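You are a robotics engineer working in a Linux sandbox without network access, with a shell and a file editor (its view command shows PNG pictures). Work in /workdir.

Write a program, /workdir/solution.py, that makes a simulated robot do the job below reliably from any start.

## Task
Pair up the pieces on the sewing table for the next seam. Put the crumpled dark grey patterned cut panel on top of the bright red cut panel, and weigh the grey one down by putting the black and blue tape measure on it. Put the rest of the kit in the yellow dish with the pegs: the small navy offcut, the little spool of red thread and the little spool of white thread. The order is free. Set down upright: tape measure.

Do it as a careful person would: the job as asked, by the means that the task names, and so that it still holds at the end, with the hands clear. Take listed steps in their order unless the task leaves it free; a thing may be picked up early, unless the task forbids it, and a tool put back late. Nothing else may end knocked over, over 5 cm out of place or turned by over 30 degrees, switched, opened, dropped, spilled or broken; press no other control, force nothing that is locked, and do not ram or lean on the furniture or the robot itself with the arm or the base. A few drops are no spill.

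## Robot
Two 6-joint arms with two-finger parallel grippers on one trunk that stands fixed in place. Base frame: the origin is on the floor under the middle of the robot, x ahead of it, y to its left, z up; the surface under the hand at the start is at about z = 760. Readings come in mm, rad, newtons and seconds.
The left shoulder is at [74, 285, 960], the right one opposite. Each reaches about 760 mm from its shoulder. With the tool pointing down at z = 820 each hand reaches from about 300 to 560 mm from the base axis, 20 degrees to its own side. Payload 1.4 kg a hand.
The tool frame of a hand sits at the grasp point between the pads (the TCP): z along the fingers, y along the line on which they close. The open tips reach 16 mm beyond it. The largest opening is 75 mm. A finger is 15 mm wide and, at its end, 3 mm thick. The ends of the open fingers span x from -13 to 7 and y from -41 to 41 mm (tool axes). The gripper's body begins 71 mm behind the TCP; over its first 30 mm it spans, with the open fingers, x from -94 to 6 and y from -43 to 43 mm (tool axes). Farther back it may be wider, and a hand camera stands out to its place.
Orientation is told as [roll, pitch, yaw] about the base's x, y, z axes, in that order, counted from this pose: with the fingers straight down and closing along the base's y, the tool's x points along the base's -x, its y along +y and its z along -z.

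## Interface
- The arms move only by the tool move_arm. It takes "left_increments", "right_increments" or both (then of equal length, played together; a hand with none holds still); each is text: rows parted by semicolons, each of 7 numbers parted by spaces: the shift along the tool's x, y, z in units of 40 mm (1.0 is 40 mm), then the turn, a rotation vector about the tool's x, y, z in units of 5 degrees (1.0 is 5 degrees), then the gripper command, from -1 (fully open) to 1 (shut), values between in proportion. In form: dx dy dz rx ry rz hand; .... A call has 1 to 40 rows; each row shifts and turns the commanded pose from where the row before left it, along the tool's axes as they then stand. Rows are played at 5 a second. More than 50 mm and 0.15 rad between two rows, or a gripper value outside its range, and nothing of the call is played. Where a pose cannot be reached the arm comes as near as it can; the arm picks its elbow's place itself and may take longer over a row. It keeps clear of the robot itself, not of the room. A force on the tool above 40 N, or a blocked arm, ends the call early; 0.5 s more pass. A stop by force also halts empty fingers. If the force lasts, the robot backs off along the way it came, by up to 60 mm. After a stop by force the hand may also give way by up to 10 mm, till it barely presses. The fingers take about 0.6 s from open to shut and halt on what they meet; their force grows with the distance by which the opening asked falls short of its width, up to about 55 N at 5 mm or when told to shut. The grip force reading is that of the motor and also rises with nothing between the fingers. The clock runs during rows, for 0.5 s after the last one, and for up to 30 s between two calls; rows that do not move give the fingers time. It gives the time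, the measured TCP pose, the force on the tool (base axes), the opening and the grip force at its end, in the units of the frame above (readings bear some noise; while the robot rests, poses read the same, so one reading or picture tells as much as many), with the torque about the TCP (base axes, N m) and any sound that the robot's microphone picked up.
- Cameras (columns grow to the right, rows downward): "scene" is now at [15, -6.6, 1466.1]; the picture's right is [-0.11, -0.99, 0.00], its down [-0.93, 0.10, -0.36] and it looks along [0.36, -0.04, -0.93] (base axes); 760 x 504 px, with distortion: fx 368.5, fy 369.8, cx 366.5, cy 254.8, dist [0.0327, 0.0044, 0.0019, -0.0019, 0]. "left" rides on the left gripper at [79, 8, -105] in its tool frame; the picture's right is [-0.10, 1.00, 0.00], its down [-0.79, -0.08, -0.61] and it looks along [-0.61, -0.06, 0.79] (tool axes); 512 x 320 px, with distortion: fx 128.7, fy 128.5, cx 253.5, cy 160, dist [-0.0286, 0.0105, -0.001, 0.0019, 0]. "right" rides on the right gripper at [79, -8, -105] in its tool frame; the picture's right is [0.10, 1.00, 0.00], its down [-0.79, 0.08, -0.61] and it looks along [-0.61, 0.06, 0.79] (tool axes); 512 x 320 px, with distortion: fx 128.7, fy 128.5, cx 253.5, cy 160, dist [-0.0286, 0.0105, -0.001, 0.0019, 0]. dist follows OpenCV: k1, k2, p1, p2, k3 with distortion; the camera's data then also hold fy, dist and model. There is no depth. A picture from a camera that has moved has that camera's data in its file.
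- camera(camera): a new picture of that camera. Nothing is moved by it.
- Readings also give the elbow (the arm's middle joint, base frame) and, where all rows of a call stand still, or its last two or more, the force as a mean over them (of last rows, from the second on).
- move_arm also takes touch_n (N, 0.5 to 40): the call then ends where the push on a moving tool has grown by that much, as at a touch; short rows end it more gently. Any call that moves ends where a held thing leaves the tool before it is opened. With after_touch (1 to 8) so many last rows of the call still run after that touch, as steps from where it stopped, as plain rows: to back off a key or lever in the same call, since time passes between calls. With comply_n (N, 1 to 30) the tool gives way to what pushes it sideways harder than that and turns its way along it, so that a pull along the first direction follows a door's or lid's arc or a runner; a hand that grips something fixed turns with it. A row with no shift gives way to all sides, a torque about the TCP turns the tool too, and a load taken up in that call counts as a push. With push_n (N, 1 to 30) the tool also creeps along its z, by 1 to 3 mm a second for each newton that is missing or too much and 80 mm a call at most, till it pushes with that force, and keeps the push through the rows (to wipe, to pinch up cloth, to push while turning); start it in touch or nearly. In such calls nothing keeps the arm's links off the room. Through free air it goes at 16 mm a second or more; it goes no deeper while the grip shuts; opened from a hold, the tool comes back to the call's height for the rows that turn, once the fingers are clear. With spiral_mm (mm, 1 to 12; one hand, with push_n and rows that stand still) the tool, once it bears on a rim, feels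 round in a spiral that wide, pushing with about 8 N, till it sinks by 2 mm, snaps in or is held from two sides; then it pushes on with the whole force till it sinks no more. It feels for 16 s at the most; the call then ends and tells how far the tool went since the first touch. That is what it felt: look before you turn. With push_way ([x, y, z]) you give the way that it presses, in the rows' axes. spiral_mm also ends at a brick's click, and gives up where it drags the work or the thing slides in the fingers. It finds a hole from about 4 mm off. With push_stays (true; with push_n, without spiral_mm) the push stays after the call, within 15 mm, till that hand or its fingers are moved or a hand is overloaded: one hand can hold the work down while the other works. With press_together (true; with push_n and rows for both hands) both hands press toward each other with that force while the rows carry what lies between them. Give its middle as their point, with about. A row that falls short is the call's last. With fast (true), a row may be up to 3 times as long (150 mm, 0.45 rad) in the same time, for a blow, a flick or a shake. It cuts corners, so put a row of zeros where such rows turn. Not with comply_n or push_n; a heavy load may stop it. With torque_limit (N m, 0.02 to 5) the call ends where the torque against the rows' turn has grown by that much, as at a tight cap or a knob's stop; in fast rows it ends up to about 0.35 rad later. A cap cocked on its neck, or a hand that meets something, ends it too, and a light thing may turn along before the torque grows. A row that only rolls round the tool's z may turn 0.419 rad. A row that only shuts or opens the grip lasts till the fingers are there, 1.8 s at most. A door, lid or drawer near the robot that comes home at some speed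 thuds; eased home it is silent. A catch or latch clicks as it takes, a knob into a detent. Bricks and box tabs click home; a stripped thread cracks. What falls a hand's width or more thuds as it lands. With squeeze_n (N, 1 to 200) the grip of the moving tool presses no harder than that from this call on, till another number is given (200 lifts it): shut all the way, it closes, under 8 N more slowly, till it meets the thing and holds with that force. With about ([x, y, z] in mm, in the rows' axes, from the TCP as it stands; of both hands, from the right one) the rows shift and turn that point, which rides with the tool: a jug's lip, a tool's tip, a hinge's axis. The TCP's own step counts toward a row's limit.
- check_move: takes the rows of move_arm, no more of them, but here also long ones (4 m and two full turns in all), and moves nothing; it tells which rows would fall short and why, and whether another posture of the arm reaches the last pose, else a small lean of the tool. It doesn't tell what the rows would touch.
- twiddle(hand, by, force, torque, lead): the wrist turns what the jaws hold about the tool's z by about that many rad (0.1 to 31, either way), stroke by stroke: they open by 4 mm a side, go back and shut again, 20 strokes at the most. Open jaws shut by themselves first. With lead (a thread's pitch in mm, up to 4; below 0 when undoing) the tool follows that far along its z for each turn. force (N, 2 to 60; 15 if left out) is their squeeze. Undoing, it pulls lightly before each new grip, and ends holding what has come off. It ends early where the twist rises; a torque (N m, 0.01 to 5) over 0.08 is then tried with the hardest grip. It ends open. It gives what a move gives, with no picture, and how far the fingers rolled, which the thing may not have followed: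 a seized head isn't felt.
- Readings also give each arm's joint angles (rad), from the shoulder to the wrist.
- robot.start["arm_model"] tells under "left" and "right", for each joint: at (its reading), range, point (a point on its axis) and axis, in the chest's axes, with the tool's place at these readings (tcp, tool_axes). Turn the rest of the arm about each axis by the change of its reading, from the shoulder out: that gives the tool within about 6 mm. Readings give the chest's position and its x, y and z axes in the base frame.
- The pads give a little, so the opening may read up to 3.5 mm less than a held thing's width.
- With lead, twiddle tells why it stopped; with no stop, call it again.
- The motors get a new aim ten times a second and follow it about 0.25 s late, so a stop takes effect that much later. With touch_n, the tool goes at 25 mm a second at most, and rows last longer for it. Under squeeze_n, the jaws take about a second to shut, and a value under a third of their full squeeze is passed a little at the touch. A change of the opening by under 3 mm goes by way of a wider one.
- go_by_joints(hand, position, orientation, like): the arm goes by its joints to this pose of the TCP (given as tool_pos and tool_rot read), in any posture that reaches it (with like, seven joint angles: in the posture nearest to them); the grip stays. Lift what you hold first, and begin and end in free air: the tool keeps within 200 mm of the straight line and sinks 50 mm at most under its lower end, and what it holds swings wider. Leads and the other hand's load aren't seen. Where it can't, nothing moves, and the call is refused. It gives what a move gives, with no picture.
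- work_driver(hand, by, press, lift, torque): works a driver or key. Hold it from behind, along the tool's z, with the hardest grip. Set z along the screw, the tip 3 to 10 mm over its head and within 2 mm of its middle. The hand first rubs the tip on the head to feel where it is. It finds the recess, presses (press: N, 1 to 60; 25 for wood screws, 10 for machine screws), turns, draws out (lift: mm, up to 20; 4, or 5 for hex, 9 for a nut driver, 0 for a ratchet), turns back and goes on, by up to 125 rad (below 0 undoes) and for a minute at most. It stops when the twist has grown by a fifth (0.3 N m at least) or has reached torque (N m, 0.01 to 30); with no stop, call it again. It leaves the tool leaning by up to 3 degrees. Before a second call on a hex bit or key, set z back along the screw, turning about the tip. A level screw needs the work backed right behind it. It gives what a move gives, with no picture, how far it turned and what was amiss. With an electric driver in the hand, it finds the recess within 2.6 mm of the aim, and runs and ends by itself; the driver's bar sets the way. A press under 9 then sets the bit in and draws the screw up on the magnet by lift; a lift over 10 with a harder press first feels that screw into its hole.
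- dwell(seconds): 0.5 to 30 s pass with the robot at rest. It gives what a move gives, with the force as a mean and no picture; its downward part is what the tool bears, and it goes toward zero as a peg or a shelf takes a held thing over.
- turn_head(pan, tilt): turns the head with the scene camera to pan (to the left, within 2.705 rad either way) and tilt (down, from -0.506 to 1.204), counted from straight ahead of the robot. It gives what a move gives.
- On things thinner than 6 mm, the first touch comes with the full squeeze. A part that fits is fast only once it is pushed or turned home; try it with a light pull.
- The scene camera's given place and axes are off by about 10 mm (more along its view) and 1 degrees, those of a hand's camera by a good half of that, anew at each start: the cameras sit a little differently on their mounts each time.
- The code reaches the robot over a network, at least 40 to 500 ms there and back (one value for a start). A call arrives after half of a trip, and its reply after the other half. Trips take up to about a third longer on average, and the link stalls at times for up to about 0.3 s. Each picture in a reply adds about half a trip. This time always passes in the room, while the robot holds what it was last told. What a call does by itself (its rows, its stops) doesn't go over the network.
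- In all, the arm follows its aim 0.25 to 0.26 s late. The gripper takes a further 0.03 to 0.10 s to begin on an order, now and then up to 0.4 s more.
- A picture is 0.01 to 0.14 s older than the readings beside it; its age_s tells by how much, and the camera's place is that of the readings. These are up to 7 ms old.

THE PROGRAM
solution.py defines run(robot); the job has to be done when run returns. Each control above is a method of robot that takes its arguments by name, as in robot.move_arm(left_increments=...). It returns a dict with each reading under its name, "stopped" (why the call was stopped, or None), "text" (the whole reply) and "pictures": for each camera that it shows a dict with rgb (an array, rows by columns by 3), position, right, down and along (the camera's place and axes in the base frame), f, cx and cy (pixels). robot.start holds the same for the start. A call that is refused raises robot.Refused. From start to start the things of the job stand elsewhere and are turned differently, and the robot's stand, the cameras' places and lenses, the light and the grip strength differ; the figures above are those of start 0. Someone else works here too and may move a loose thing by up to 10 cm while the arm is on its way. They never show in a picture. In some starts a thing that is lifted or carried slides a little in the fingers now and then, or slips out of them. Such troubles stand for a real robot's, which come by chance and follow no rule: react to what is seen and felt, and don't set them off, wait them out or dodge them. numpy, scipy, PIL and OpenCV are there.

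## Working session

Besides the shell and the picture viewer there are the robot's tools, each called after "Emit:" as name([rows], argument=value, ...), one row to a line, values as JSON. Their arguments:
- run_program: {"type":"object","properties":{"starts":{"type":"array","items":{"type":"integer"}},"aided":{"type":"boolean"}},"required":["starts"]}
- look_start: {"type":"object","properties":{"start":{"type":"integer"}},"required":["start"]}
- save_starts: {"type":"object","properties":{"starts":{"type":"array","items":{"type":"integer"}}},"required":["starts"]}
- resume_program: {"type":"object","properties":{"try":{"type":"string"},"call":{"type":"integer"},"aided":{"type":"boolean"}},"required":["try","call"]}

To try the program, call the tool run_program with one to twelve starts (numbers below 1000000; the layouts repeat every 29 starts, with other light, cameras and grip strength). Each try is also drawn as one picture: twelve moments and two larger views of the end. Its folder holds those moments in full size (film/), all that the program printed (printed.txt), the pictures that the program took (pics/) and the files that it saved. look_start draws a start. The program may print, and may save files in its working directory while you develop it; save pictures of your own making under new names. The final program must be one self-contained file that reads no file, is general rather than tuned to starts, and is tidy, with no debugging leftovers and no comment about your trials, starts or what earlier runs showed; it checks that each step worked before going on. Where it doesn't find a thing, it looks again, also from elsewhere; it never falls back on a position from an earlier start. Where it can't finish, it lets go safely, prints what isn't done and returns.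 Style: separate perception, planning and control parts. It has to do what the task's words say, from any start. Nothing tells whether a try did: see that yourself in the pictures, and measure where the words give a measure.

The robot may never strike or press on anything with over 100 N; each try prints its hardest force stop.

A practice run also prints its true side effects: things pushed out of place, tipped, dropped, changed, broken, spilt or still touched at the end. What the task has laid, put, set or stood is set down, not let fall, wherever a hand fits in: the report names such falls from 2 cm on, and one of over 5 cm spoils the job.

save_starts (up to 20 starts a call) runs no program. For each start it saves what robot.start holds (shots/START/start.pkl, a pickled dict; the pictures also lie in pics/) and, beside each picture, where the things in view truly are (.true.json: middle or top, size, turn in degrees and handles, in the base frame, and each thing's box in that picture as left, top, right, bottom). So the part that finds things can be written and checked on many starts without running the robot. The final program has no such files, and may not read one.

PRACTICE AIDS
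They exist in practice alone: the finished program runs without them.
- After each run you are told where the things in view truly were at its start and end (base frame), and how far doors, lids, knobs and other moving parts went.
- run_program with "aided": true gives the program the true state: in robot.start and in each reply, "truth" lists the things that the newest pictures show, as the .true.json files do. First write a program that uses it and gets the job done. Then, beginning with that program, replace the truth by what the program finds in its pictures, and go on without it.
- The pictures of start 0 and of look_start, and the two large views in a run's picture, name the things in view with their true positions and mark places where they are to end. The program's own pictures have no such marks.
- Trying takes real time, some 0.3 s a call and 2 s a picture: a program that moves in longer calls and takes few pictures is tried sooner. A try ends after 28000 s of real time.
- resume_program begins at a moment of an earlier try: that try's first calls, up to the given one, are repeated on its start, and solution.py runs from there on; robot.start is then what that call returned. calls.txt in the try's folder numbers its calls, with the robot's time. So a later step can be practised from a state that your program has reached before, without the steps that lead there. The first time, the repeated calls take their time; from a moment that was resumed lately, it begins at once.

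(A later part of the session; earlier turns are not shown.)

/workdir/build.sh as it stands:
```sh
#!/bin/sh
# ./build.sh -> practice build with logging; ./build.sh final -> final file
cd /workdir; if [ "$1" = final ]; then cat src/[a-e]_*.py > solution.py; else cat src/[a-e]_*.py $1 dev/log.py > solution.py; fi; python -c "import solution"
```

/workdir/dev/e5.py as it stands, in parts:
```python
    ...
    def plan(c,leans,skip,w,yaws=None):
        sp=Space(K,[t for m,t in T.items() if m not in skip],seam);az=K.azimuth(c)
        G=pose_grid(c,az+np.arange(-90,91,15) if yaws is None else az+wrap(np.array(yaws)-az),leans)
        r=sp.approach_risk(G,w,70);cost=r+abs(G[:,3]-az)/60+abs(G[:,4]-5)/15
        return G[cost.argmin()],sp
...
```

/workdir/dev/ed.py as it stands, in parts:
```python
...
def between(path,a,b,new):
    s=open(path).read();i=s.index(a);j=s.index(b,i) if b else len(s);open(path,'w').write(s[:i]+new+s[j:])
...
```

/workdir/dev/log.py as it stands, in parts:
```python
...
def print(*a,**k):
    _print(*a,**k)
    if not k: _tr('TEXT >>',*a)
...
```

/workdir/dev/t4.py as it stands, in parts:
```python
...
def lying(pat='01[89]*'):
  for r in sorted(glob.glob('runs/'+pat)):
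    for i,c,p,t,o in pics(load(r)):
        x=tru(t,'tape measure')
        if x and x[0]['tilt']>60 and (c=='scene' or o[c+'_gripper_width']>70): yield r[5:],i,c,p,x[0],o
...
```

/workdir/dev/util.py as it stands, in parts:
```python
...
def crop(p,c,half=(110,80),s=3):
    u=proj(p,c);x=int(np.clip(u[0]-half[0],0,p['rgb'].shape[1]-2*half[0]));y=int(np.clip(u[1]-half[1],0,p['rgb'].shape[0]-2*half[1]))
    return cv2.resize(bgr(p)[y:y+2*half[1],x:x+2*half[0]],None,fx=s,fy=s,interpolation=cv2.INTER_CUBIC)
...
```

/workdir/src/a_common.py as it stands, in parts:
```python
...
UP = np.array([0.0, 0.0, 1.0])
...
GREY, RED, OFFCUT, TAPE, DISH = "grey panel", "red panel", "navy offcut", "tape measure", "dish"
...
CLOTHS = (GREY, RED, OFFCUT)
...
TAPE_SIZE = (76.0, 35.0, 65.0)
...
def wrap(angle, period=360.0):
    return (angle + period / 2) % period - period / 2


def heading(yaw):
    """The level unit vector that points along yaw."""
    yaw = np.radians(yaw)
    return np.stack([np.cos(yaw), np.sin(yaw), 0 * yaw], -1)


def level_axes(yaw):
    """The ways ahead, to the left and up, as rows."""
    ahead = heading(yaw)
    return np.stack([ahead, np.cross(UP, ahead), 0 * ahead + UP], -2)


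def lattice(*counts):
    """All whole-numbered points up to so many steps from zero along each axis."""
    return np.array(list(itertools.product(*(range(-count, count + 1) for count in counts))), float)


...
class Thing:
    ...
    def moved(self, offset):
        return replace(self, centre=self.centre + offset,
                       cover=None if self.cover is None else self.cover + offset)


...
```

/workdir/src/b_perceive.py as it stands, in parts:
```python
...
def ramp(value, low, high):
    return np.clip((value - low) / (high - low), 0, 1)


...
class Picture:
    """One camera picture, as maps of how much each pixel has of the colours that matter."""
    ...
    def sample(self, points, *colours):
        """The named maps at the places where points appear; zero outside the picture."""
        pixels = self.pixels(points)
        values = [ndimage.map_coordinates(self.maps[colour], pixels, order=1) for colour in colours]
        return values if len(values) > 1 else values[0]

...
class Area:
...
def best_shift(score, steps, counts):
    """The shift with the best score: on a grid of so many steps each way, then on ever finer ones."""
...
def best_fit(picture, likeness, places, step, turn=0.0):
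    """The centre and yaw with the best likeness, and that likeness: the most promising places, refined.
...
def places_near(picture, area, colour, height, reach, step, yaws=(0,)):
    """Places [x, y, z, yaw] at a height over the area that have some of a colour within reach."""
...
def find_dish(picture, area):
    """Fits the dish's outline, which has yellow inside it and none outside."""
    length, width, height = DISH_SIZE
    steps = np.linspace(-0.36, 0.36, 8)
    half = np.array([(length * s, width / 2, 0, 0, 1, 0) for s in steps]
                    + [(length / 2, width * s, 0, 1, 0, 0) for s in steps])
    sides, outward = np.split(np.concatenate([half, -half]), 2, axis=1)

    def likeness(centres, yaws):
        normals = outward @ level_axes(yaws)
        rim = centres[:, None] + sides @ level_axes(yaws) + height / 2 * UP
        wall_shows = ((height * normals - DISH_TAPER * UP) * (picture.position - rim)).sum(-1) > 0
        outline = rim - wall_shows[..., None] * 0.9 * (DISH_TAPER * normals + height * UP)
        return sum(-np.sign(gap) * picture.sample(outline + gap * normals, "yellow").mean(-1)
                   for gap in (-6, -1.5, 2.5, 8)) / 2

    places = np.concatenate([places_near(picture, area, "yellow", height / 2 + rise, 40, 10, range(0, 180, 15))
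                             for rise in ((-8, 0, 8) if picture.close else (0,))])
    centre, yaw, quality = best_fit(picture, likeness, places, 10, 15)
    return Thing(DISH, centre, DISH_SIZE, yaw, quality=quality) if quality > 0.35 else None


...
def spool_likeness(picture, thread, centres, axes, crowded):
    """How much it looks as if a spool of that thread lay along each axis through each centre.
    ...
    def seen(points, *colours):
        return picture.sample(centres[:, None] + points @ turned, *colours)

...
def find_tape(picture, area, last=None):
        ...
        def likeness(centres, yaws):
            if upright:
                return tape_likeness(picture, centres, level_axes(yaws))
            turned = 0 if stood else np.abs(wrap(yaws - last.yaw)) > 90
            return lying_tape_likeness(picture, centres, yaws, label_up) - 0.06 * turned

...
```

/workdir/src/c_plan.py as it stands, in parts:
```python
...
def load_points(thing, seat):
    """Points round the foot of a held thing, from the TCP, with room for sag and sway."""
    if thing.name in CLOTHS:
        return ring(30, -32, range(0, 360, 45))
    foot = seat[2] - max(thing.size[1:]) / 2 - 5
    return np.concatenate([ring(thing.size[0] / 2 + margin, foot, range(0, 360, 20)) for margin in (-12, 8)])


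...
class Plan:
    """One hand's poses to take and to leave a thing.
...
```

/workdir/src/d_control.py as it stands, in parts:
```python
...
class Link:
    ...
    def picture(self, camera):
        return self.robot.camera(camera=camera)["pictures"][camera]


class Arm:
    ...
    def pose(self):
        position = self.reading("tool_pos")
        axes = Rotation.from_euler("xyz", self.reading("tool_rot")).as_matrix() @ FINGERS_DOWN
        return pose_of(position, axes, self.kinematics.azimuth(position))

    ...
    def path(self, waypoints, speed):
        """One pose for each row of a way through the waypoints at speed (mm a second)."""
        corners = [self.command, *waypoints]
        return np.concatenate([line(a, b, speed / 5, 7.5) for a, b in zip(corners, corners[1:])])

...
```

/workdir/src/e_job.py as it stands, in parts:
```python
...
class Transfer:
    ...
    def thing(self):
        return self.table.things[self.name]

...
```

```bash
cd /workdir && sed -i '/^Transfer.drape=_dr2/d; /s.tries\[TAPE\]=3/d' dev/e_lay.py && ./build.sh dev/e_lay.py
```

```text
(no output)
```

Emit:
run_program(starts=[237,241,245,254], aided=true)

```text
start 237: the program ran to its end; ended at 279 s after 117 calls; force stops 0; side effects: none; picture: runs/020_start237/film.png
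truly, at the start (base frame, mm): grey cut panel middle [632.0, 231.0, 769.0], its own corners [[555.0, 282.0, 760.0], [550.0, 180.0, 760.0], [703.0, 184.0, 760.0], [715.0, 265.0, 761.0]], 59% lying open; red cut panel middle [382.0, 130.0, 770.0], its own corners [[297.0, 183.0, 760.0], [313.0, 7.0, 760.0], [473.0, 79.0, 761.0], [466.0, 212.0, 760.0]], 55% lying open; tape measure middle [508.0, -85.0, 793.0], turned -173.0 degrees; navy offcut middle [340.0, -93.0, 762.0], its own corners [[302.0, -64.0, 760.0], [308.0, -123.0, 762.0], [377.0, -123.0, 760.0], [371.0, -65.0, 767.0]], 100% lying open; peg dish middle [385.0, -273.0, 772.0], turned -90.0 degrees; thread spool middle [515.0, -273.0, 781.0], turned 158.0 degrees; thread spool middle [490.0, -459.0, 781.0], turned -134.0 degrees; clothes peg middle [359.0, -273.0, 769.0], turned -90.0 degrees; clothes peg middle [385.0, -273.0, 769.0], turned -90.0 degrees; clothes peg middle [411.0, -273.0, 769.0], turned -90.0 degrees; left needle tension knob middle [658.0, -353.0, 1031.0], turned to 90.0 degrees (shut 0.0, open 180.0); middle needle tension knob middle [658.0, -375.0, 979.0], turned to 90.0 degrees (shut 0.0, open 180.0); phone middle [655.0, -174.0, 818.0], turned 90.0 degrees; right needle tension knob middle [664.0, -395.0, 936.0], turned to 90.0 degrees (shut 0.0, open 180.0); spreader tension knob middle [663.0, -408.0, 889.0], turned to 90.0 degrees (shut 0.0, open 180.0); folded steel cover middle [643.0, -278.0, 764.0], turned -90.0 degrees
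truly, at the end (base frame, mm): grey cut panel middle [390.0, 137.0, 775.0], its own corners [[319.0, 184.0, 778.0], [345.0, 100.0, 799.0], [450.0, 92.0, 780.0], [462.0, 138.0, 776.0]], 40% lying open; red cut panel middle [382.0, 134.0, 767.0], its own corners [[296.0, 182.0, 760.0], [328.0, 2.0, 760.0], [482.0, 91.0, 760.0], [467.0, 210.0, 760.0]], 56% lying open; tape measure middle [391.0, 147.0, 797.0], turned -121.0 degrees; navy offcut middle [340.0, -93.0, 762.0], its own corners [[302.0, -64.0, 760.0], [308.0, -123.0, 762.0], [377.0, -123.0, 760.0], [371.0, -65.0, 767.0]], 100% lying open; peg dish middle [385.0, -273.0, 772.0], turned -90.0 degrees; thread spool middle [515.0, -273.0, 781.0], turned 158.0 degrees; thread spool middle [490.0, -459.0, 781.0], turned -134.0 degrees; motor switch middle [255.0, -632.0, 670.0], turned to -0.0 degrees (shut 0.0, open 44.0); lamp switch middle [255.0, -688.0, 680.0], turned to 44.0 degrees (shut 0.0, open 44.0); clothes peg middle [359.0, -273.0, 769.0], turned -90.0 degrees; clothes peg middle [385.0, -273.0, 769.0], turned -90.0 degrees
truly, parts that move: left needle tension knob turns from 0 (shut) to 180 (open) degrees: 90 at the start, 90 to 90 on the way, 90 at the end; middle needle tension knob turns from 0 (shut) to 180 (open) degrees: 90 at the start, 90 to 90 on the way, 90 at the end; right needle tension knob turns from 0 (shut) to 180 (open) degrees: 90 at the start, 90 to 90 on the way, 90 at the end; spreader tension knob turns from 0 (shut) to 180 (open) degrees: 90 at the start, 90 to 90 on the way, 90 at the end; looper cover door turns from 0 (shut) to 80 (open) degrees: -0 at the start, -0 to -0 on the way, -0 at the end; oil filler lid turns from 0 (shut) to 110 (open) degrees: -0 at the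 start, -0 to -0 on the way, -0 at the end; motor switch turns from 0 (shut) to 44 (open) degrees: -0 at the start, -0 to -0 on the way, -0 at the end; lamp switch turns from 0 (shut) to 44 (open) degrees: 44 at the start, 44 to 44 on the way, 44 at the end
Looking again: the tape measure is not between the fingers
Looking again: stopped in row 14 (right hand): the held thing left the tool; the commanded pose is now the measured one
Not done: the navy offcut is not in the dish.
Not done: the red spool is not in the dish.
Not done: the white spool is not in the dish.
real 482

start 241: the program ran to its end; ended at 470 s after 160 calls; force stops 0; side effects: tape measure tipped; picture: runs/020_start241/film.png
truly, at the start (base frame, mm): grey cut panel middle [682.0, 81.0, 769.0], its own corners [[605.0, 132.0, 760.0], [600.0, 30.0, 760.0], [753.0, 34.0, 760.0], [765.0, 115.0, 761.0]], 59% lying open; red cut panel middle [432.0, -20.0, 770.0], its own corners [[347.0, 33.0, 760.0], [363.0, -143.0, 760.0], [523.0, -71.0, 761.0], [516.0, 62.0, 760.0]], 55% lying open; tape measure middle [545.0, -281.0, 793.0], turned -127.0 degrees; navy offcut middle [390.0, -243.0, 762.0], its own corners [[352.0, -214.0, 760.0], [358.0, -273.0, 762.0], [427.0, -273.0, 760.0], [421.0, -215.0, 767.0]], 100% lying open; peg dish middle [394.0, -380.0, 772.0], turned -90.0 degrees; thread spool middle [536.0, -374.0, 781.0], turned 45.0 degrees; thread spool middle [588.0, -361.0, 781.0], turned -68.0 degrees; clothes peg middle [368.0, -380.0, 769.0], turned -90.0 degrees; clothes peg middle [394.0, -380.0, 769.0], turned -90.0 degrees; clothes peg middle [420.0, -380.0, 769.0], turned -90.0 degrees; left needle tension knob middle [708.0, -503.0, 1031.0],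 turned to 90.0 degrees (shut 0.0, open 180.0); phone middle [705.0, -324.0, 818.0], turned 90.0 degrees; middle needle tension knob middle [708.0, -525.0, 979.0], turned to 90.0 degrees (shut 0.0, open 180.0); right needle tension knob middle [714.0, -545.0, 936.0], turned to 90.0 degrees (shut 0.0, open 180.0); folded steel cover middle [693.0, -428.0, 764.0], turned -90.0 degrees
truly, at the end (base frame, mm): grey cut panel middle [456.0, -10.0, 781.0], its own corners [[418.0, 69.0, 770.0], [392.0, -17.0, 762.0], [490.0, -80.0, 762.0], [538.0, -18.0, 761.0]], 50% lying open; red cut panel middle [429.0, -18.0, 768.0], its own corners [[345.0, 32.0, 760.0], [379.0, -156.0, 760.0], [529.0, -61.0, 760.0], [514.0, 60.0, 760.0]], 57% lying open; tape measure middle [557.0, -224.0, 777.0], turned -121.0 degrees; navy offcut middle [390.0, -243.0, 762.0], its own corners [[352.0, -214.0, 760.0], [358.0, -273.0, 762.0], [427.0, -273.0, 760.0], [421.0, -215.0, 767.0]], 100% lying open; peg dish middle [394.0, -380.0, 772.0], turned -90.0 degrees; thread spool middle [536.0, -374.0, 781.0], turned 45.0 degrees; thread spool middle [588.0, -361.0, 781.0], turned -68.0 degrees; clothes peg middle [368.0, -380.0, 769.0], turned -90.0 degrees; clothes peg middle [394.0, -380.0, 769.0], turned -90.0 degrees; clothes peg middle [420.0, -380.0, 769.0], turned -90.0 degrees; motor switch middle [305.0, -782.0, 670.0], turned to -0.0 degrees (shut 0.0, open 44.0)
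truly, parts that move: left needle tension knob turns from 0 (shut) to 180 (open) degrees: 90 at the start, 90 to 90 on the way, 90 at the end; middle needle tension knob turns from 0 (shut) to 180 (open) degrees: 90 at the start, 90 to 90 on the way, 90 at the end; right needle tension knob turns from 0 (shut) to 180 (open) degrees: 90 at the start, 90 to 90 on the way, 90 at the end; motor switch turns from 0 (shut) to 44 (open) degrees: -0 at the start, -0 to -0 on the way, -0 at the end; needle bar slides from 0 (shut) to 18 (open) mm: 0 at the start, 0 to 0 on the way, 0 at the end; presser foot slides from 0 (shut) to 8 (open) mm: -0 at the start, -0 to -0 on the way, -0 at the end; looper cover door turns from 0 (shut) to 80 (open) degrees: -0 at the start, -0 to -0 on the way, -0 at the end
Looking again: the tape measure is not between the fingers
Looking again: the right arm has no safe way to move the tape measure
Looking again: the tape measure does not stay in one place
Looking again: the tape measure does not stay in one place
Looking again: the tape measure does not stay in one place
Looking again: the tape measure does not stay in one place
Looking again: the tape measure does not stay in one place
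Looking again: the tape measure does not stay in one place
Not done: the navy offcut is not in the dish.
Not done: the tape measure is not on the grey panel.
Not done: the red spool is not in the dish.
Not done: the white spool is not in the dish.
real 733

start 245: the program ran to its end; ended at 223 s after 95 calls; force stops 0; side effects: none; picture: runs/020_start245/film.png
truly, at the start (base frame, mm): grey cut panel middle [582.0, 181.0, 769.0], its own corners [[505.0, 232.0, 760.0], [500.0, 130.0, 760.0], [653.0, 134.0, 760.0], [665.0, 215.0, 761.0]], 59% lying open; red cut panel middle [332.0, 80.0, 770.0], its own corners [[247.0, 133.0, 760.0], [263.0, -43.0, 760.0], [423.0, 29.0, 761.0], [416.0, 162.0, 760.0]], 55% lying open; tape measure middle [498.0, -187.0, 793.0], turned 97.0 degrees; navy offcut middle [290.0, -143.0, 762.0], its own corners [[252.0, -114.0, 760.0], [258.0, -173.0, 762.0], [327.0, -173.0, 760.0], [321.0, -115.0, 767.0]], 100% lying open; peg dish middle [335.0, -412.0, 772.0], turned -90.0 degrees; thread spool middle [345.0, -318.0, 781.0], turned 104.0 degrees; thread spool middle [443.0, -453.0, 781.0], turned 138.0 degrees; clothes peg middle [309.0, -412.0, 769.0], turned -90.0 degrees; clothes peg middle [335.0, -412.0, 769.0], turned -90.0 degrees; clothes peg middle [361.0, -412.0, 769.0], turned -90.0 degrees; left needle tension knob middle [608.0, -403.0, 1031.0], turned to 90.0 degrees (shut 0.0, open 180.0); middle needle tension knob middle [608.0, -425.0, 979.0], turned to 90.0 degrees (shut 0.0, open 180.0); phone middle [605.0, -224.0, 818.0], turned 90.0 degrees; right needle tension knob middle [614.0, -445.0, 936.0], turned to 90.0 degrees (shut 0.0, open 180.0); folded steel cover middle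 [593.0, -328.0, 764.0], turned -90.0 degrees; spreader tension knob middle [613.0, -458.0, 889.0], turned to 90.0 degrees (shut 0.0, open 180.0)
truly, at the end (base frame, mm): grey cut panel middle [319.0, 107.0, 771.0], its own corners [[296.0, 173.0, 768.0], [280.0, 123.0, 770.0], [359.0, 46.0, 771.0], [366.0, 55.0, 787.0]], 30% lying open; red cut panel middle [330.0, 86.0, 767.0], its own corners [[246.0, 135.0, 760.0], [250.0, -29.0, 761.0], [421.0, 20.0, 760.0], [417.0, 161.0, 760.0]], 57% lying open; tape measure middle [331.0, 105.0, 798.0], turned -117.0 degrees; navy offcut middle [290.0, -143.0, 762.0], its own corners [[252.0, -114.0, 760.0], [258.0, -173.0, 762.0], [327.0, -173.0, 760.0], [321.0, -115.0, 767.0]], 100% lying open; peg dish middle [335.0, -412.0, 772.0], turned -90.0 degrees; thread spool middle [345.0, -318.0, 781.0], turned 104.0 degrees; thread spool middle [443.0, -453.0, 781.0], turned 138.0 degrees; clothes peg middle [309.0, -412.0, 769.0], turned -90.0 degrees; clothes peg middle [335.0, -412.0, 769.0], turned -90.0 degrees; clothes peg middle [361.0, -412.0, 769.0], turned -90.0 degrees; motor switch middle [205.0, -682.0, 670.0], turned to -0.0 degrees (shut 0.0, open 44.0); lamp switch middle [205.0, -738.0, 680.0], turned to 44.0 degrees (shut 0.0, open 44.0)
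truly, parts that move: left needle tension knob turns from 0 (shut) to 180 (open) degrees: 90 at the start, 90 to 90 on the way, 90 at the end; middle needle tension knob turns from 0 (shut) to 180 (open) degrees: 90 at the start, 90 to 90 on the way, 90 at the end; right needle tension knob turns from 0 (shut) to 180 (open) degrees: 90 at the start, 90 to 90 on the way, 90 at the end; spreader tension knob turns from 0 (shut) to 180 (open) degrees: 90 at the start, 90 to 90 on the way, 90 at the end; looper cover door turns from 0 (shut) to 80 (open) degrees: -0 at the start, -0 to -0 on the way, -0 at the end; oil filler lid turns from 0 (shut) to 110 (open) degrees: -0 at the start, -0 to -0 on the way, -0 at the end; motor switch turns from 0 (shut) to 44 (open) degrees: -0 at the start, -0 to -0 on the way, -0 at the end; lamp switch turns from 0 (shut) to 44 (open) degrees: 44 at the start, 44 to 44 on the way, 44 at the end
Looking again: the tape measure is not between the fingers
Not done: the navy offcut is not in the dish.
Not done: the red spool is not in the dish.
Not done: the white spool is not in the dish.
real 426

start 254: the program ran to its end; ended at 202 s after 95 calls; force stops 0; side effects: none; picture: runs/020_start254/film.png
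truly, at the start (base frame, mm): grey cut panel middle [582.0, 181.0, 769.0], its own corners [[505.0, 232.0, 760.0], [500.0, 130.0, 760.0], [653.0, 134.0, 760.0], [665.0, 215.0, 761.0]], 59% lying open; red cut panel middle [332.0, 80.0, 770.0], its own corners [[247.0, 133.0, 760.0], [263.0, -43.0, 760.0], [423.0, 29.0, 761.0], [416.0, 162.0, 760.0]], 55% lying open; tape measure middle [498.0, -148.0, 793.0], turned 131.0 degrees; navy offcut middle [290.0, -143.0, 762.0], its own corners [[252.0, -114.0, 760.0], [258.0, -173.0, 762.0], [327.0, -173.0, 760.0], [321.0, -115.0, 767.0]], 100% lying open; peg dish middle [297.0, -280.0, 772.0], turned -90.0 degrees; thread spool middle [496.0, -296.0, 781.0], turned 126.0 degrees; thread spool middle [423.0, -289.0, 781.0], turned -69.0 degrees; clothes peg middle [323.0, -280.0, 769.0], turned -90.0 degrees; clothes peg middle [297.0, -280.0, 769.0], turned -90.0 degrees; clothes peg middle [271.0, -280.0, 769.0], turned -90.0 degrees; left needle tension knob middle [608.0, -403.0, 1031.0], turned to 90.0 degrees (shut 0.0, open 180.0); middle needle tension knob middle [608.0, -425.0, 979.0], turned to 90.0 degrees (shut 0.0, open 180.0); right needle tension knob middle [614.0, -445.0, 936.0], turned to 90.0 degrees (shut 0.0, open 180.0); phone middle [605.0, -224.0, 818.0], turned 90.0 degrees; spreader tension knob middle [613.0, -458.0, 889.0], turned to 90.0 degrees (shut 0.0, open 180.0); looper cover door middle [626.0, -346.0, 812.0], turned to -0.0 degrees (shut 0.0, open 80.0)
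truly, at the end (base frame, mm): grey cut panel middle [296.0, 82.0, 772.0], its own corners [[293.0, 146.0, 789.0], [236.0, 86.0, 789.0], [302.0, 34.0, 769.0], [363.0, 45.0, 781.0]], 36% lying open; red cut panel middle [330.0, 85.0, 768.0], its own corners [[246.0, 131.0, 760.0], [251.0, -29.0, 761.0], [422.0, 20.0, 760.0], [416.0, 162.0, 760.0]], 55% lying open; tape measure middle [297.0, 77.0, 798.0], turned -121.0 degrees; navy offcut middle [290.0, -143.0, 762.0], its own corners [[252.0, -114.0, 760.0], [258.0, -173.0, 762.0], [327.0, -173.0, 760.0], [321.0, -115.0, 767.0]], 100% lying open; peg dish middle [297.0, -280.0, 772.0], turned -90.0 degrees; thread spool middle [496.0, -296.0, 781.0], turned 126.0 degrees; thread spool middle [423.0, -289.0, 781.0], turned -69.0 degrees; motor switch middle [205.0, -682.0, 670.0], turned to -0.0 degrees (shut 0.0, open 44.0); clothes peg middle [271.0, -280.0, 769.0], turned -90.0 degrees; lamp switch middle [205.0, -738.0, 680.0], turned to 44.0 degrees (shut 0.0, open 44.0); clothes peg middle [297.0, -280.0, 769.0], turned -90.0 degrees; clothes peg middle [323.0, -280.0, 769.0], turned -90.0 degrees
truly, parts that move: left needle tension knob turns from 0 (shut) to 180 (open) degrees: 90 at the start, 90 to 90 on the way, 90 at the end; middle needle tension knob turns from 0 (shut) to 180 (open) degrees: 90 at the start, 90 to 90 on the way, 90 at the end; right needle tension knob turns from 0 (shut) to 180 (open) degrees: 90 at the start, 90 to 90 on the way, 90 at the end; spreader tension knob turns from 0 (shut) to 180 (open) degrees: 90 at the start, 90 to 90 on the way, 90 at the end; looper cover door turns from 0 (shut) to 80 (open) degrees: -0 at the start, -0 to -0 on the way, -0 at the end; oil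 filler lid turns from 0 (shut) to 110 (open) degrees: -0 at the start, -0 to -0 on the way, -0 at the end; motor switch turns from 0 (shut) to 44 (open) degrees: -0 at the start, -0 to -0 on the way, -0 at the end; lamp switch turns from 0 (shut) to 44 (open) degrees: 44 at the start, 44 to 44 on the way, 44 at the end
Looking again: the tape measure is not between the fingers
Not done: the navy offcut is not in the dish.
Not done: the red spool is not in the dish.
Not done: the white spool is not in the dish.
real 403
```

```bash
cd /workdir && OMP_NUM_THREADS=1 python -m dev.rep '020_start241' '.' 44 76 | grep -v SURVEY| cut -c1-130;  OMP_NUM_THREADS=1 python -m dev.rep '020_start237' 'STEP|TEXT|SEAT' 26 120 | cut -c1-130; OMP_NUM_THREADS=1 python -m dev.rep '020_start254' 'STEP|TEXT' 0 120 | cut -c1-130|grep -v Not
```

```text
== runs/020_start241
44 r [ 437 -212 875 65 20 0 ] [-3 -0 -5] [ 1 0 -1] 74.9
44 TEXT >> Looking again: the tape measure is not between the fingers
45 r [ 101 -536 975 -80 0 0 ] [-0 -1 0] [ 0 -3 1] 74.9
46 TRUE tape m [557, -224, 777] tilt 90 yaw -121.0
46 STEP tape measure Plan r [ 513 -244 792 67 15 0] [447 1 796 45 15 0] c2
47 r [ 508 -253 872 67 15 0 ] [-0 -2 2] [-7 -0 -0] 74.9
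48 SIGHT tape measure [ 561 -222 785] y320 q0.46 LYING
49 r [ 508 -254 882 67 15 0 ] [-2 -1 0] [-7 -0 -2] 74.9
50 r [ 508 -254 882 67 15 0 ] [-2 -1 0] [-4 0 -0] 74.9
50 TEXT >> Looking again: the right arm has no safe way to move the tape measure
51 r [ 101 -536 975 -80 0 0 ] [0 1 0] [ 0 0 -0] 74.9
52 STEP tape measure Plan r [ 557 -227 788 50 35 0] [ 504 -160 798 -85 -45 0] c9 STOP
53 r [ 541 -246 868 50 35 0 ] [-1 -3 3] [-5 -0 0] 74.9
54 SIGHT tape measure [ 558 -211 780] y245 q0.48 LYING
55 r [ 526 -197 863 -24 40 0 ] [ 0 -0 4] [-0 -1 0] 74.9
56 SIGHT tape measure [ 550 -215 784] y313 q0.49 LYING
57 r [ 527 -237 867 42 35 0 ] [-1 0 2] [-1 1 -0] 74.9
58 SIGHT tape measure [ 555 -227 789 ] y316 q0.49 LYING
59 r [ 540 -242 842 46 35 0 ] [-4 -0 0] [-5 0 0] 74.9
60 SIGHT tape measure [ 555 -220 784] y245 q0.51 LYING
61 r [ 523 -205 867 -24 40 0 ] [-0 -1 2] [-8 -4 0] 74.9
62 SIGHT tape measure [ 560 -216 778] y243 q0.48 LYING
63 r [ 538 -205 831 -27 40 0 ] [-3 -0 1 ] [-8 -4 0] 74.9
64 SIGHT tape measure [ 552 -219 780] y313 q0.48 LYING
65 r [ 529 -240 863 43 35 0 ] [-1 0 3] [-8 -0 -0] 74.9
66 SIGHT tape measure [ 557 -226 787] y316 q0.47 LYING
67 r [ 526 -243 875 43 35 0 ] [-4 -0 -7] [-1 1 -2] 74.9
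68 r [ 526 -243 875 43 35 0 ] [-4 -0 -7] [-0 0 -2] 74.9
68 TEXT >> Looking again: the tape measure does not stay in one place
69 r [ 101 -536 975 -80 0 0 ] [0 1 1] [-0 3 -2] 74.9
70 STEP tape measure Plan r [ 553 -231 790 46 35 0] [ 502 -163 798 -89 -45 0] c9 STOP
71 r [ 535 -249 870 45 35 0 ] [-3 -2 2] [2 0 0] 74.9
72 SIGHT tape measure [ 558 -206 778] y254 q0.47 LYING
73 r [ 524 -196 861 -16 40 0 ] [-0 -0 3] [-8 -3 -0] 74.9
74 SIGHT tape measure [ 555 -216 781] y246 q0.49 LYING
75 r [ 533 -206 834 -24 40 0 ] [-3 1 3] [-5 -1 1] 74.9
76 SIGHT tape measure [ 551 -220 781] y315 q0.49 LYING
== runs/020_start237
32 SEAT [-1 -0 -2 ]
45 TEXT >> Looking again: the tape measure is not between the fingers
47 TRUE tape m [458, -39, 776] tilt 90 yaw -165.0
47 STEP tape measure Plan r [455 -46 780 -78 -35 0] [ 416 -103 798 12 45 0] c8 STOP
56 SEAT [-6 -0 -4]
59 TEXT stopped in row 14 (right hand): the held thing left the tool; the commanded pose is now the measured one | ["right joints 
61 TEXT >> Looking again: stopped in row 14 (right hand): the held thing left the tool; the commanded pose is now the measured one
63 TRUE tape m [430, -53, 776] tilt 90 yaw -138.0
63 STEP tape measure Plan r [431 -56 780 125 35 0] [ 454 -108 798 125 -45 0] c10 STOP
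74 SEAT [ 5 -0 0]
89 TRUE tape m [451, -99, 793] tilt 1 yaw -144.0
89 STEP tape measure Plan r [450 -99 792 35 25 0] [388 133 796 60 25 0] c2
96 SEAT [-1 -0 -0]
99 SEAT [-9 0 0]
101 SEAT [-6 0 1]
103 SEAT [-7 -0 1]
117 TRUE grey c [390, 137, 775] tilt 0 yaw None; red cu [382, 134, 767] tilt 0 yaw None; tape m [391, 147, 797] tilt 4 yaw -121.0
117 TEXT >> Not done: the navy offcut is not in the dish.
117 TEXT >> Not done: the red spool is not in the dish.
117 TEXT >> Not done: the white spool is not in the dish.
117 TEXT >> real 482
== runs/020_start254
6 STEP grey panel Plan l [517 180 776 0 40 0] [292 107 795 -60 15 0] c6
25 TRUE grey c [292, 77, 784] tilt 0 yaw None; red cu [330, 84, 768] tilt 0 yaw None
25 STEP tape measure Plan l [ 479 -154 792 -48 45 0] [275 70 796 -75 45 0] c8
45 TEXT >> Looking again: the tape measure is not between the fingers
47 TRUE tape m [423, -105, 776] tilt 90 yaw 134.0
47 STEP tape measure Plan r [ 426 -114 780 43 35 0] [416 -69 798 133 -45 0] c10 STOP
69 TRUE tape m [418, -75, 793] tilt 1 yaw -136.0
69 STEP tape measure Plan r [422 -74 792 42 10 0] [299 75 796 60 10 0] c3
95 TRUE grey c [296, 82, 772] tilt 0 yaw None; tape m [297, 77, 798] tilt 2 yaw -121.0
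95 TEXT >> real 403
```

```bash
cd /workdir && rm -f view/a.png; cat > dev/t8.py <<'E'
from dev.t7 import *
from dataclasses import replace
Q=[];bf=S.best_fit
def b2(*a):
    r=bf(*a);Q.append(r);return r
S.best_fit=b2;ims=[]
for r,i,c,p,x,o in lying('020_start241'):
    if not 45<i<68: continue
    Q.clear();f=job((r,i,c,p,x,o))[-1];P=S.Picture(p) if c=='scene' else pic(r,c,p,o)
    print(i,c,[('%.2f y%.0f s%.2f'%(q,y,P.sample(ce+17.5*S.UP+2*S.lattice(3,3,0),'light').std())) for ce,y,q in Q])
    ims.append(crop(p,x['centre'],(45,45),3))
cv2.imwrite('view/a.png',np.hstack(ims[:6]))
E
OMP_NUM_THREADS=1 python -m dev.t8
```

```text
46 scene ['0.32 y67 s0.11', '0.36 y238 s0.01', '0.32 y310 s0.11']
48 right ['0.42 y325 s0.24', '0.48 y247 s0.06', '0.52 y320 s0.10']
52 scene ['0.32 y67 s0.12', '0.36 y238 s0.01', '0.32 y310 s0.11']
54 right ['0.40 y330 s0.08', '0.48 y245 s0.06', '0.42 y318 s0.08']
56 right ['0.32 y316 s0.12', '0.44 y242 s0.05', '0.49 y313 s0.11']
58 right ['0.37 y321 s0.19', '0.43 y253 s0.06', '0.49 y320 s0.11']
60 right ['0.35 y333 s0.09', '0.51 y245 s0.05', '0.42 y313 s0.11']
62 right ['0.34 y316 s0.11', '0.48 y240 s0.05', '0.46 y312 s0.11']
64 right ['0.33 y34 s0.31', '0.39 y236 s0.08', '0.48 y313 s0.11']
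66 right ['0.38 y320 s0.18', '0.44 y252 s0.06', '0.47 y316 s0.10']
```

View /workdir/view/a.png

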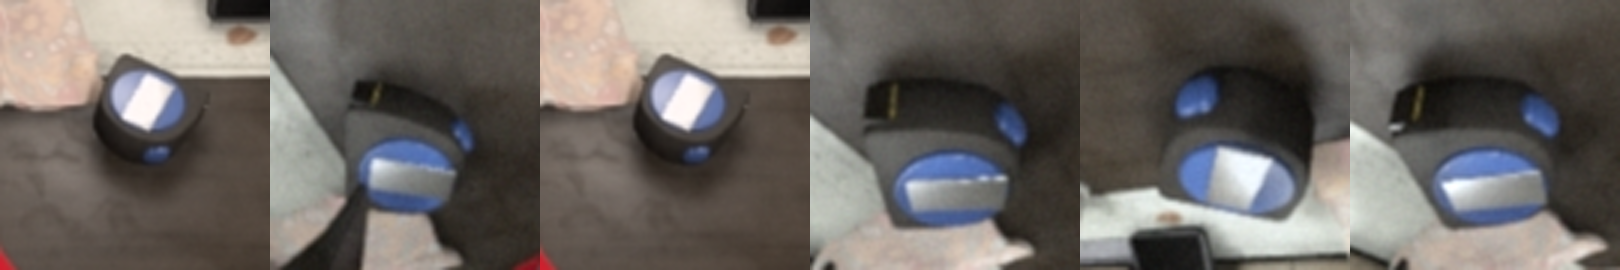

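```bash
cd /workdir && cat > /tmp/e1.py <<'E'
import sys; sys.path.insert(0,'/workdir')
from dev.ed import *
between(B,"    face = centres[:, None]","    outward = heading(np.array([42",'''    face = 2 * lattice(3, 3, 0) + TAPE_SIZE[1] / 2 * UP
    light = picture.sample(centres[:, None] + face, "light")
    sheen = light @ face @ np.linalg.pinv(face)
    printed = ramp((light - sheen).std(-1), 0.05, 0.1)
''')
E
python /tmp/e1.py; cat > dev/t8.py <<'E'
from dev.t7 import *
face = 2 * S.lattice(3, 3, 0) + 17.5* S.UP
for r,i,c,p,x,o in lying('0[12][890]*'):
    if r[:3]=='010' or (r=='020_start241' and i>68) or i>165: continue
    f=job((r,i,c,p,x,o))[-1];P=S.Picture(p) if c=='scene' else pic(r,c,p,o)
    if not f or f.upright: print(r[-3:],i,c[0],f and 'U',end=' | ');continue
    l=P.sample(f.centre+face,'light')
    print(r[-3:],i,c[0],'y%.0f s%.2f'%(S.wrap(f.yaw-x['yaw']),(l-l@face@np.linalg.pinv(face)).std()),end=' | ')
E
OMP_NUM_THREADS=1 python -m dev.t8
```

```text
206 162 s y-0 s0.01 | 206 164 l y-179 s0.02 | 237 48 s y177 s0.10 | 237 50 r y-178 s0.22 | 237 54 s y179 s0.10 | 237 56 r y178 s0.24 | 237 60 s y179 s0.11 | 241 45 s U | 241 60 s U | 241 75 s U | 241 94 s U | 241 96 r y2 s0.01 | 241 100 s U | 241 102 r y-1 s0.00 | 241 106 s U | 245 66 s y179 s0.12 | 245 68 r y171 s0.16 | 245 70 r y172 s0.10 | 245 80 s y179 s0.12 | 245 84 s y179 s0.12 | 254 51 s y175 s0.10 | 254 53 r y180 s0.22 | 254 57 s y175 s0.10 | 254 59 r y178 s0.21 | 254 61 r y180 s0.25 | 254 82 s y178 s0.18 | 237 47 s y178 s0.10 | 237 49 r y180 s0.23 | 237 51 r y-179 s0.32 | 237 63 s y173 s0.16 | 237 65 r y178 s0.20 | 237 67 r y178 s0.24 | 241 46 s U | 241 48 r y5 s0.01 | 241 52 s U | 241 54 r y3 s0.01 | 241 56 r y-3 s0.01 | 241 58 r y3 s0.01 | 241 60 r y5 s0.01 | 241 62 r y-1 s0.03 | 241 64 r y-3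 s0.02 | 241 66 r y5 s0.01 | 245 45 s y178 s0.11 | 245 47 r y90 s0.04 | 245 49 r y90 s0.03 | 254 47 s y179 s0.10 | 254 49 r y-178 s0.22 | 254 51 r y-178 s0.21 | 
```

```bash
cd /workdir && sed -i 's/.std(-1), 0.05, 0.1)/.std(-1), 0.02, 0.08)/; s/np.abs(wrap(yaws - last.yaw)) > 90/np.abs(wrap(yaws - last.yaw)) > 45/' src/b_perceive.py && OMP_NUM_THREADS=1 python -m dev.t8 | tr '|' '\n' | grep -v -E 'y-?(1[78][0-9]|[0-9]) ' | tr '\n' '|'; awk 'length>110{print FILENAME": "FNR": "$0}' src/*.py
```

```text
 241 45 s U | 241 60 s U | 241 75 s U | 241 94 s U | 241 100 s U | 241 106 s U | 241 46 s U | 241 52 s U | 245 49 r None | |src/b_perceive.py: 291:     places = np.concatenate([places_near(picture, area, "yellow", height / 2 + rise, 40, 10, range(0, 180, 15))
src/b_perceive.py: 351:             return spool_likeness(picture, thread, centres, UP if upright else heading(yaws), upright and floor > 0)
src/b_perceive.py: 373:     return spool.moved(best_shift(score, np.array([turned[1], np.cross(turned[1], view), 4 * view]), (3, 3, 5)))
src/b_perceive.py: 495:     """A spool loose on the board, likeliest where it was; or in the dish, if a hand may have left it there."""
src/c_plan.py: 369:     return np.zeros(3) if thing.name in CLOTHS else level_axes(pose[3]) @ (thing.centre - pose[:3]) * [1, 0, 1]
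src/c_plan.py: 422:     return Plan(arm.hand, grasps[i], releases[j], seat, costs[i, j], stop) if np.isfinite(costs[i, j]) else None
src/e_job.py: 19:         self.first_views = {hand: (Picture(link.readings["pictures"][hand]), arms[hand].pose) for hand in arms}
src/e_job.py: 81:         unmoved = np.linalg.norm((seen.centre - known.centre)[:2]) < (12 if seen.upright == known.upright else 55)
```

```bash
cd /workdir && cat > /tmp/e1.py <<'E'
import sys; sys.path.insert(0,'/workdir')
from dev.ed import *
between(B,'    places = np.concatenate([places_near(picture, area, "yellow"','    centre, yaw, quality = best_fit(picture, likeness, places, 10, 15)','''    heights = height / 2 + np.array([-8, 0, 8] if picture.close else [0])
    places = np.vstack([places_near(picture, area, "yellow", z, 40, 10, range(0, 180, 15)) for z in heights])
''')
sub(B,'''            return spool_likeness(picture, thread, centres, UP if upright else heading(yaws), upright and floor > 0)
''','''            axes = UP if upright else heading(yaws)
            return spool_likeness(picture, thread, centres, axes, crowded=upright and floor > 0)
''')
sub(B,'''    return spool.moved(best_shift(score, np.array([turned[1], np.cross(turned[1], view), 4 * view]), (3, 3, 5)))
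''','''    steps = np.array([turned[1], np.cross(turned[1], view), 4 * view])
    return spool.moved(best_shift(score, steps, (3, 3, 5)))
''')
sub(B,"or in the dish, if a hand may have left it there.","or in the dish, if it may have been put there.")
sub(C,'''    return np.zeros(3) if thing.name in CLOTHS else level_axes(pose[3]) @ (thing.centre - pose[:3]) * [1, 0, 1]
''','''    if thing.name in CLOTHS:
        return np.zeros(3)
    return level_axes(pose[3]) @ (thing.centre - pose[:3]) * [1, 0, 1]
''')
sub(C,'''    return Plan(arm.hand, grasps[i], releases[j], seat, costs[i, j], stop) if np.isfinite(costs[i, j]) else None
''','''    plan = Plan(arm.hand, grasps[i], releases[j], seat, costs[i, j], stop)
    return plan if np.isfinite(plan.cost) else None
''')
sub(E,'''{hand: (Picture(link.readings["pictures"][hand]), arms[hand].pose) for hand in arms}''','''{hand: (Picture(link.readings["pictures"][hand]), arm.pose)
                            for hand, arm in arms.items()}''')
sub(E,'''        unmoved = np.linalg.norm((seen.centre - known.centre)[:2]) < (12 if seen.upright == known.upright else 55)
        return seen.name == TAPE and known.seen_close and unmoved
''','''        apart = np.linalg.norm((seen.centre - known.centre)[:2])
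        return seen.name == TAPE and known.seen_close and apart < (12 if seen.upright == known.upright else 55)
''')
E
python /tmp/e1.py; ./build.sh; awk 'length>111{print FILENAME": "FNR": "$0}' src/*.py; cp -r src old/src_021
```

```text
(no output)
```

Emit:
run_program(starts=[307,311,290,291,292,294,296,298,300,302,304,315], aided=true)

```text
start 307: the program ran to its end; ended at 260 s after 121 calls; force stops 0; side effects: none; picture: runs/021_start307/film.png
truly, at the start (base frame, mm): grey cut panel middle [318.0, 504.0, 769.0], its own corners [[228.0, 485.0, 760.0], [297.0, 411.0, 760.0], [403.0, 521.0, 760.0], [353.0, 587.0, 761.0]], 59% lying open; red cut panel middle [214.0, 256.0, 770.0], its own corners [[116.0, 233.0, 760.0], [251.0, 120.0, 760.0], [314.0, 284.0, 761.0], [215.0, 374.0, 760.0]], 55% lying open; tape measure middle [514.0, 165.0, 793.0], turned -76.0 degrees; navy offcut middle [342.0, 69.0, 762.0], its own corners [[294.0, 62.0, 760.0], [340.0, 25.0, 762.0], [389.0, 74.0, 760.0], [344.0, 110.0, 767.0]], 100% lying open; peg dish middle [538.0, -64.0, 772.0], turned -45.0 degrees; thread spool middle [483.0, 87.0, 781.0], turned 112.0 degrees; thread spool middle [626.0, -157.0, 781.0], turned 102.0 degrees; pair of shorts middle [462.0, 442.0, 773.0], its own corners (two of the hem, then the upper outer ends) [[257.0, 398.0, 762.0], [446.0, 227.0, 763.0], [628.0, 517.0, 792.0], [522.0, 626.0, 778.0]], the middle of its top edge [573.0, 568.0, 768.0], 67% lying open; clothes peg middle [520.0, -83.0, 769.0], turned -45.0 degrees; clothes peg middle [538.0, -64.0, 769.0], turned -45.0 degrees; needle bar middle [629.0, 344.0, 883.0], slid to 0.0 (shut 0.0, open 18.0); phone middle [621.0, 235.0, 818.0],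 turned 135.0 degrees; phone connector middle [249.0, 533.0, 763.0], turned -45.0 degrees; foot pressure knob middle [637.0, 356.0, 1074.0], turned to 90.0 degrees (shut 0.0, open 180.0); clothes peg middle [556.0, -46.0, 769.0], turned -45.0 degrees; presser foot middle [635.0, 351.0, 853.0], slid to -0.0 (shut 0.0, open 8.0)
truly, at the end (base frame, mm): grey cut panel middle [253.0, 229.0, 772.0], its own corners [[267.0, 282.0, 768.0], [231.0, 269.0, 764.0], [195.0, 172.0, 794.0], [302.0, 200.0, 762.0]], 40% lying open; red cut panel middle [213.0, 257.0, 767.0], its own corners [[116.0, 233.0, 760.0], [252.0, 122.0, 761.0], [326.0, 273.0, 765.0], [216.0, 374.0, 760.0]], 58% lying open; tape measure middle [245.0, 201.0, 795.0], turned -76.0 degrees; navy offcut middle [539.0, -55.0, 775.0], its own corners [[492.0, -65.0, 776.0], [540.0, -99.0, 775.0], [585.0, -47.0, 772.0], [537.0, -12.0, 775.0]], 100% lying open; peg dish middle [538.0, -65.0, 772.0], turned -45.0 degrees; thread spool middle [543.0, -45.0, 796.0], turned 98.0 degrees; thread spool middle [568.0, -109.0, 788.0], turned 143.0 degrees; large thread cone middle [272.0, 700.0, 1004.0], turned -45.0 degrees; phone connector middle [249.0, 533.0, 763.0], turned -44.0 degrees; mottled offcut middle [277.0, 718.0, 772.0], its own corners [[208.0, 696.0, 760.0], [255.0, 645.0, 766.0], [340.0, 731.0, 795.0], [274.0, 800.0, 762.0]], 54% lying open; charging cable middle [362.0, 641.0, 796.0]; large thread cone middle [374.0, 757.0, 1012.0], turned -45.0 degrees; small printed cut panel middle [443.0, 526.0, 767.0], its own corners [[336.0, 519.0, 763.0], [421.0, 430.0, 760.0], [524.0, 544.0, 761.0], [440.0, 632.0, 774.0]], 64% lying open; pair of shorts middle [462.0, 443.0, 773.0], its own corners (two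 of the hem, then the upper outer ends) [[256.0, 396.0, 762.0], [446.0, 227.0, 763.0], [628.0, 517.0, 792.0], [522.0, 626.0, 778.0]], the middle of its top edge [573.0, 568.0, 768.0], 68% lying open; phone charger middle [460.0, 703.0, 818.0], turned -17.0 degrees; extension socket block middle [460.0, 703.0, 774.0], turned -17.0 degrees
truly, parts that move: needle bar slides from 0 (shut) to 18 (open) mm: 0 at the start, 0 to 0 on the way, 0 at the end; foot pressure knob turns from 0 (shut) to 180 (open) degrees: 90 at the start, 90 to 90 on the way, 90 at the end; presser foot slides from 0 (shut) to 8 (open) mm: -0 at the start, -0 to -0 on the way, -0 at the end; looper tension knob turns from 0 (shut) to 180 (open) degrees: 90 at the start, 90 to 90 on the way, 90 at the end; spreader tension knob turns from 0 (shut) to 180 (open) degrees: 90 at the start, 90 to 90 on the way, 90 at the end; looper cover door turns from 0 (shut) to 80 (open) degrees: -0 at the start, -0 to -0 on the way, -0 at the end; middle needle tension knob turns from 0 (shut) to 180 (open) degrees: 90 at the start, 90 to 90 on the way, 90 at the end; motor switch turns from 0 (shut) to 44 (open) degrees: -0 at the start, -0 to -0 on the way, -0 at the end
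real 570

start 311: the program ran to its end; ended at 261 s after 106 calls; force stops 0; side effects: none; picture: runs/021_start311/film.png
truly, at the start (base frame, mm): grey cut panel middle [283.0, 540.0, 769.0], its own corners [[193.0, 521.0, 760.0], [262.0, 446.0, 760.0], [367.0, 557.0, 760.0], [318.0, 622.0, 761.0]], 59% lying open; red cut panel middle [179.0, 291.0, 770.0], its own corners [[81.0, 268.0, 760.0], [216.0, 155.0, 760.0], [278.0, 320.0, 761.0], [179.0, 409.0, 760.0]], 55% lying open; tape measure middle [435.0, 100.0, 793.0], turned -33.0 degrees; navy offcut middle [307.0, 104.0, 762.0], its own corners [[259.0, 98.0, 760.0], [305.0, 61.0, 762.0], [354.0, 109.0, 760.0], [308.0, 145.0, 767.0]], 100% lying open; peg dish middle [525.0, -51.0, 772.0], turned -45.0 degrees; thread spool middle [613.0, 43.0, 781.0], turned -171.0 degrees; thread spool middle [711.0, -97.0, 781.0], turned -148.0 degrees; clothes peg middle [507.0, -70.0, 769.0], turned -45.0 degrees; pair of shorts middle [427.0, 478.0, 773.0], its own corners (two of the hem, then the upper outer ends) [[222.0, 434.0, 762.0], [410.0, 262.0, 763.0], [592.0, 553.0, 792.0], [486.0, 662.0, 778.0]], the middle of its top edge [538.0, 604.0, 768.0], 67% lying open; clothes peg middle [525.0, -51.0, 769.0], turned -45.0 degrees; phone middle [586.0, 270.0, 818.0], turned 135.0 degrees; needle bar middle [594.0, 379.0, 883.0], slid to 0.0 (shut 0.0, open 18.0); clothes peg middle [544.0, -33.0, 769.0], turned -45.0 degrees; presser foot middle [600.0, 386.0, 853.0], slid to -0.0 (shut 0.0, open 8.0); small printed cut panel middle [408.0, 561.0, 768.0], its own corners [[321.0, 550.0, 791.0], [386.0, 466.0, 760.0], [488.0, 580.0, 761.0], [402.0, 667.0, 773.0]], 60% lying open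; phone connector middle [213.0, 569.0, 763.0], turned -45.0 degrees
truly, at the end (base frame, mm): grey cut panel middle [240.0, 282.0, 766.0], its own corners [[272.0, 338.0, 760.0], [196.0, 321.0, 763.0], [260.0, 193.0, 772.0], [237.0, 212.0, 767.0]], 37% lying open; red cut panel middle [180.0, 293.0, 767.0], its own corners [[81.0, 269.0, 760.0], [226.0, 158.0, 761.0], [294.0, 322.0, 760.0], [180.0, 409.0, 760.0]], 60% lying open; tape measure middle [233.0, 274.0, 797.0], turned 47.0 degrees; navy offcut middle [529.0, -54.0, 775.0], its own corners [[482.0, -64.0, 775.0], [531.0, -98.0, 778.0], [575.0, -44.0, 775.0], [526.0, -10.0, 777.0]], 100% lying open; peg dish middle [525.0, -51.0, 772.0], turned -45.0 degrees; thread spool middle [509.0, -50.0, 796.0], turned 167.0 degrees; thread spool middle [707.0, -30.0, 781.0], turned -153.0 degrees; phone connector middle [213.0, 569.0, 763.0], turned -45.0 degrees; charging cable middle [323.0, 678.0, 799.0]; mottled offcut middle [242.0, 754.0, 772.0], its own corners [[172.0, 731.0, 760.0], [220.0, 681.0, 766.0], [305.0, 766.0, 795.0], [238.0, 836.0, 762.0]], 54% lying open; small printed cut panel middle [407.0, 562.0, 767.0], its own corners [[301.0, 555.0, 762.0], [386.0, 466.0, 760.0], [488.0, 580.0, 761.0], [405.0, 668.0, 774.0]], 64% lying open; pair of shorts middle [427.0, 478.0, 773.0], its own corners (two of the hem, then the upper outer ends) [[221.0, 433.0, 762.0], [410.0, 262.0, 763.0], [592.0, 553.0, 792.0], [486.0, 662.0, 778.0]], the middle of its top edge [538.0, 604.0, 768.0], 68% lying open; phone charger middle [424.0, 738.0, 818.0], turned -17.0 degrees; extension socket block middle [424.0, 738.0, 774.0], turned -17.0 degrees; narrow printed cut panel middle [510.0, 524.0, 770.0], its own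 corners [[404.0, 520.0, 769.0], [525.0, 438.0, 785.0], [596.0, 542.0, 791.0], [505.0, 601.0, 783.0]], 57% lying open
truly, parts that move: needle bar slides from 0 (shut) to 18 (open) mm: 0 at the start, 0 to 0 on the way, 0 at the end; presser foot slides from 0 (shut) to 8 (open) mm: -0 at the start, -0 to -0 on the way, -0 at the end; looper tension knob turns from 0 (shut) to 180 (open) degrees: 90 at the start, 90 to 90 on the way, 90 at the end; spreader tension knob turns from 0 (shut) to 180 (open) degrees: 90 at the start, 90 to 90 on the way, 90 at the end; looper cover door turns from 0 (shut) to 80 (open) degrees: -0 at the start, -0 to -0 on the way, -0 at the end; right needle tension knob turns from 0 (shut) to 180 (open) degrees: 90 at the start, 90 to 90 on the way, 90 at the end; foot pressure knob turns from 0 (shut) to 180 (open) degrees: 90 at the start, 90 to 90 on the way, 90 at the end; presser foot lever turns from 0 (shut) to 70 (open) degrees: -0 at the start, -0 to -0 on the way, -0 at the end
Looking again: the right arm has no safe way to move the white spool
Not done: the white spool is not in the dish.
real 597

start 290: the program ran to its end; ended at 214 s after 119 calls; force stops 0; side effects: none; picture: runs/021_start290/film.png
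truly, at the start (base frame, mm): grey cut panel middle [532.0, 231.0, 769.0], its own corners [[455.0, 282.0, 760.0], [450.0, 180.0, 760.0], [603.0, 184.0, 760.0], [615.0, 265.0, 761.0]], 59% lying open; red cut panel middle [282.0, 130.0, 770.0], its own corners [[197.0, 183.0, 760.0], [213.0, 7.0, 760.0], [373.0, 79.0, 761.0], [366.0, 212.0, 760.0]], 55% lying open; tape measure middle [314.0, -238.0, 793.0], turned 39.0 degrees; navy offcut middle [240.0, -93.0, 762.0], its own corners [[202.0, -64.0, 760.0], [208.0, -123.0, 762.0], [277.0, -123.0, 760.0], [271.0, -65.0, 767.0]], 100% lying open; peg dish middle [285.0, -389.0, 772.0], turned -90.0 degrees; thread spool middle [418.0, -219.0, 781.0], turned 118.0 degrees; thread spool middle [370.0, -389.0, 781.0], turned -26.0 degrees; clothes peg middle [285.0, -389.0, 769.0], turned -90.0 degrees; clothes peg middle [311.0, -389.0, 769.0], turned -90.0 degrees; clothes peg middle [259.0, -389.0, 769.0], turned -90.0 degrees; left needle tension knob middle [558.0, -353.0, 1031.0], turned to 90.0 degrees (shut 0.0, open 180.0); middle needle tension knob middle [558.0, -375.0, 979.0], turned to 90.0 degrees (shut 0.0, open 180.0); right needle tension knob middle [564.0, -395.0, 936.0], turned to 90.0 degrees (shut 0.0, open 180.0); spreader tension knob middle [563.0, -408.0, 889.0], turned to 90.0 degrees (shut 0.0, open 180.0); phone middle [555.0, -174.0, 818.0], turned 90.0 degrees; looper tension knob middle [554.0, -415.0, 851.0], turned to 90.0 degrees (shut 0.0, open 180.0)
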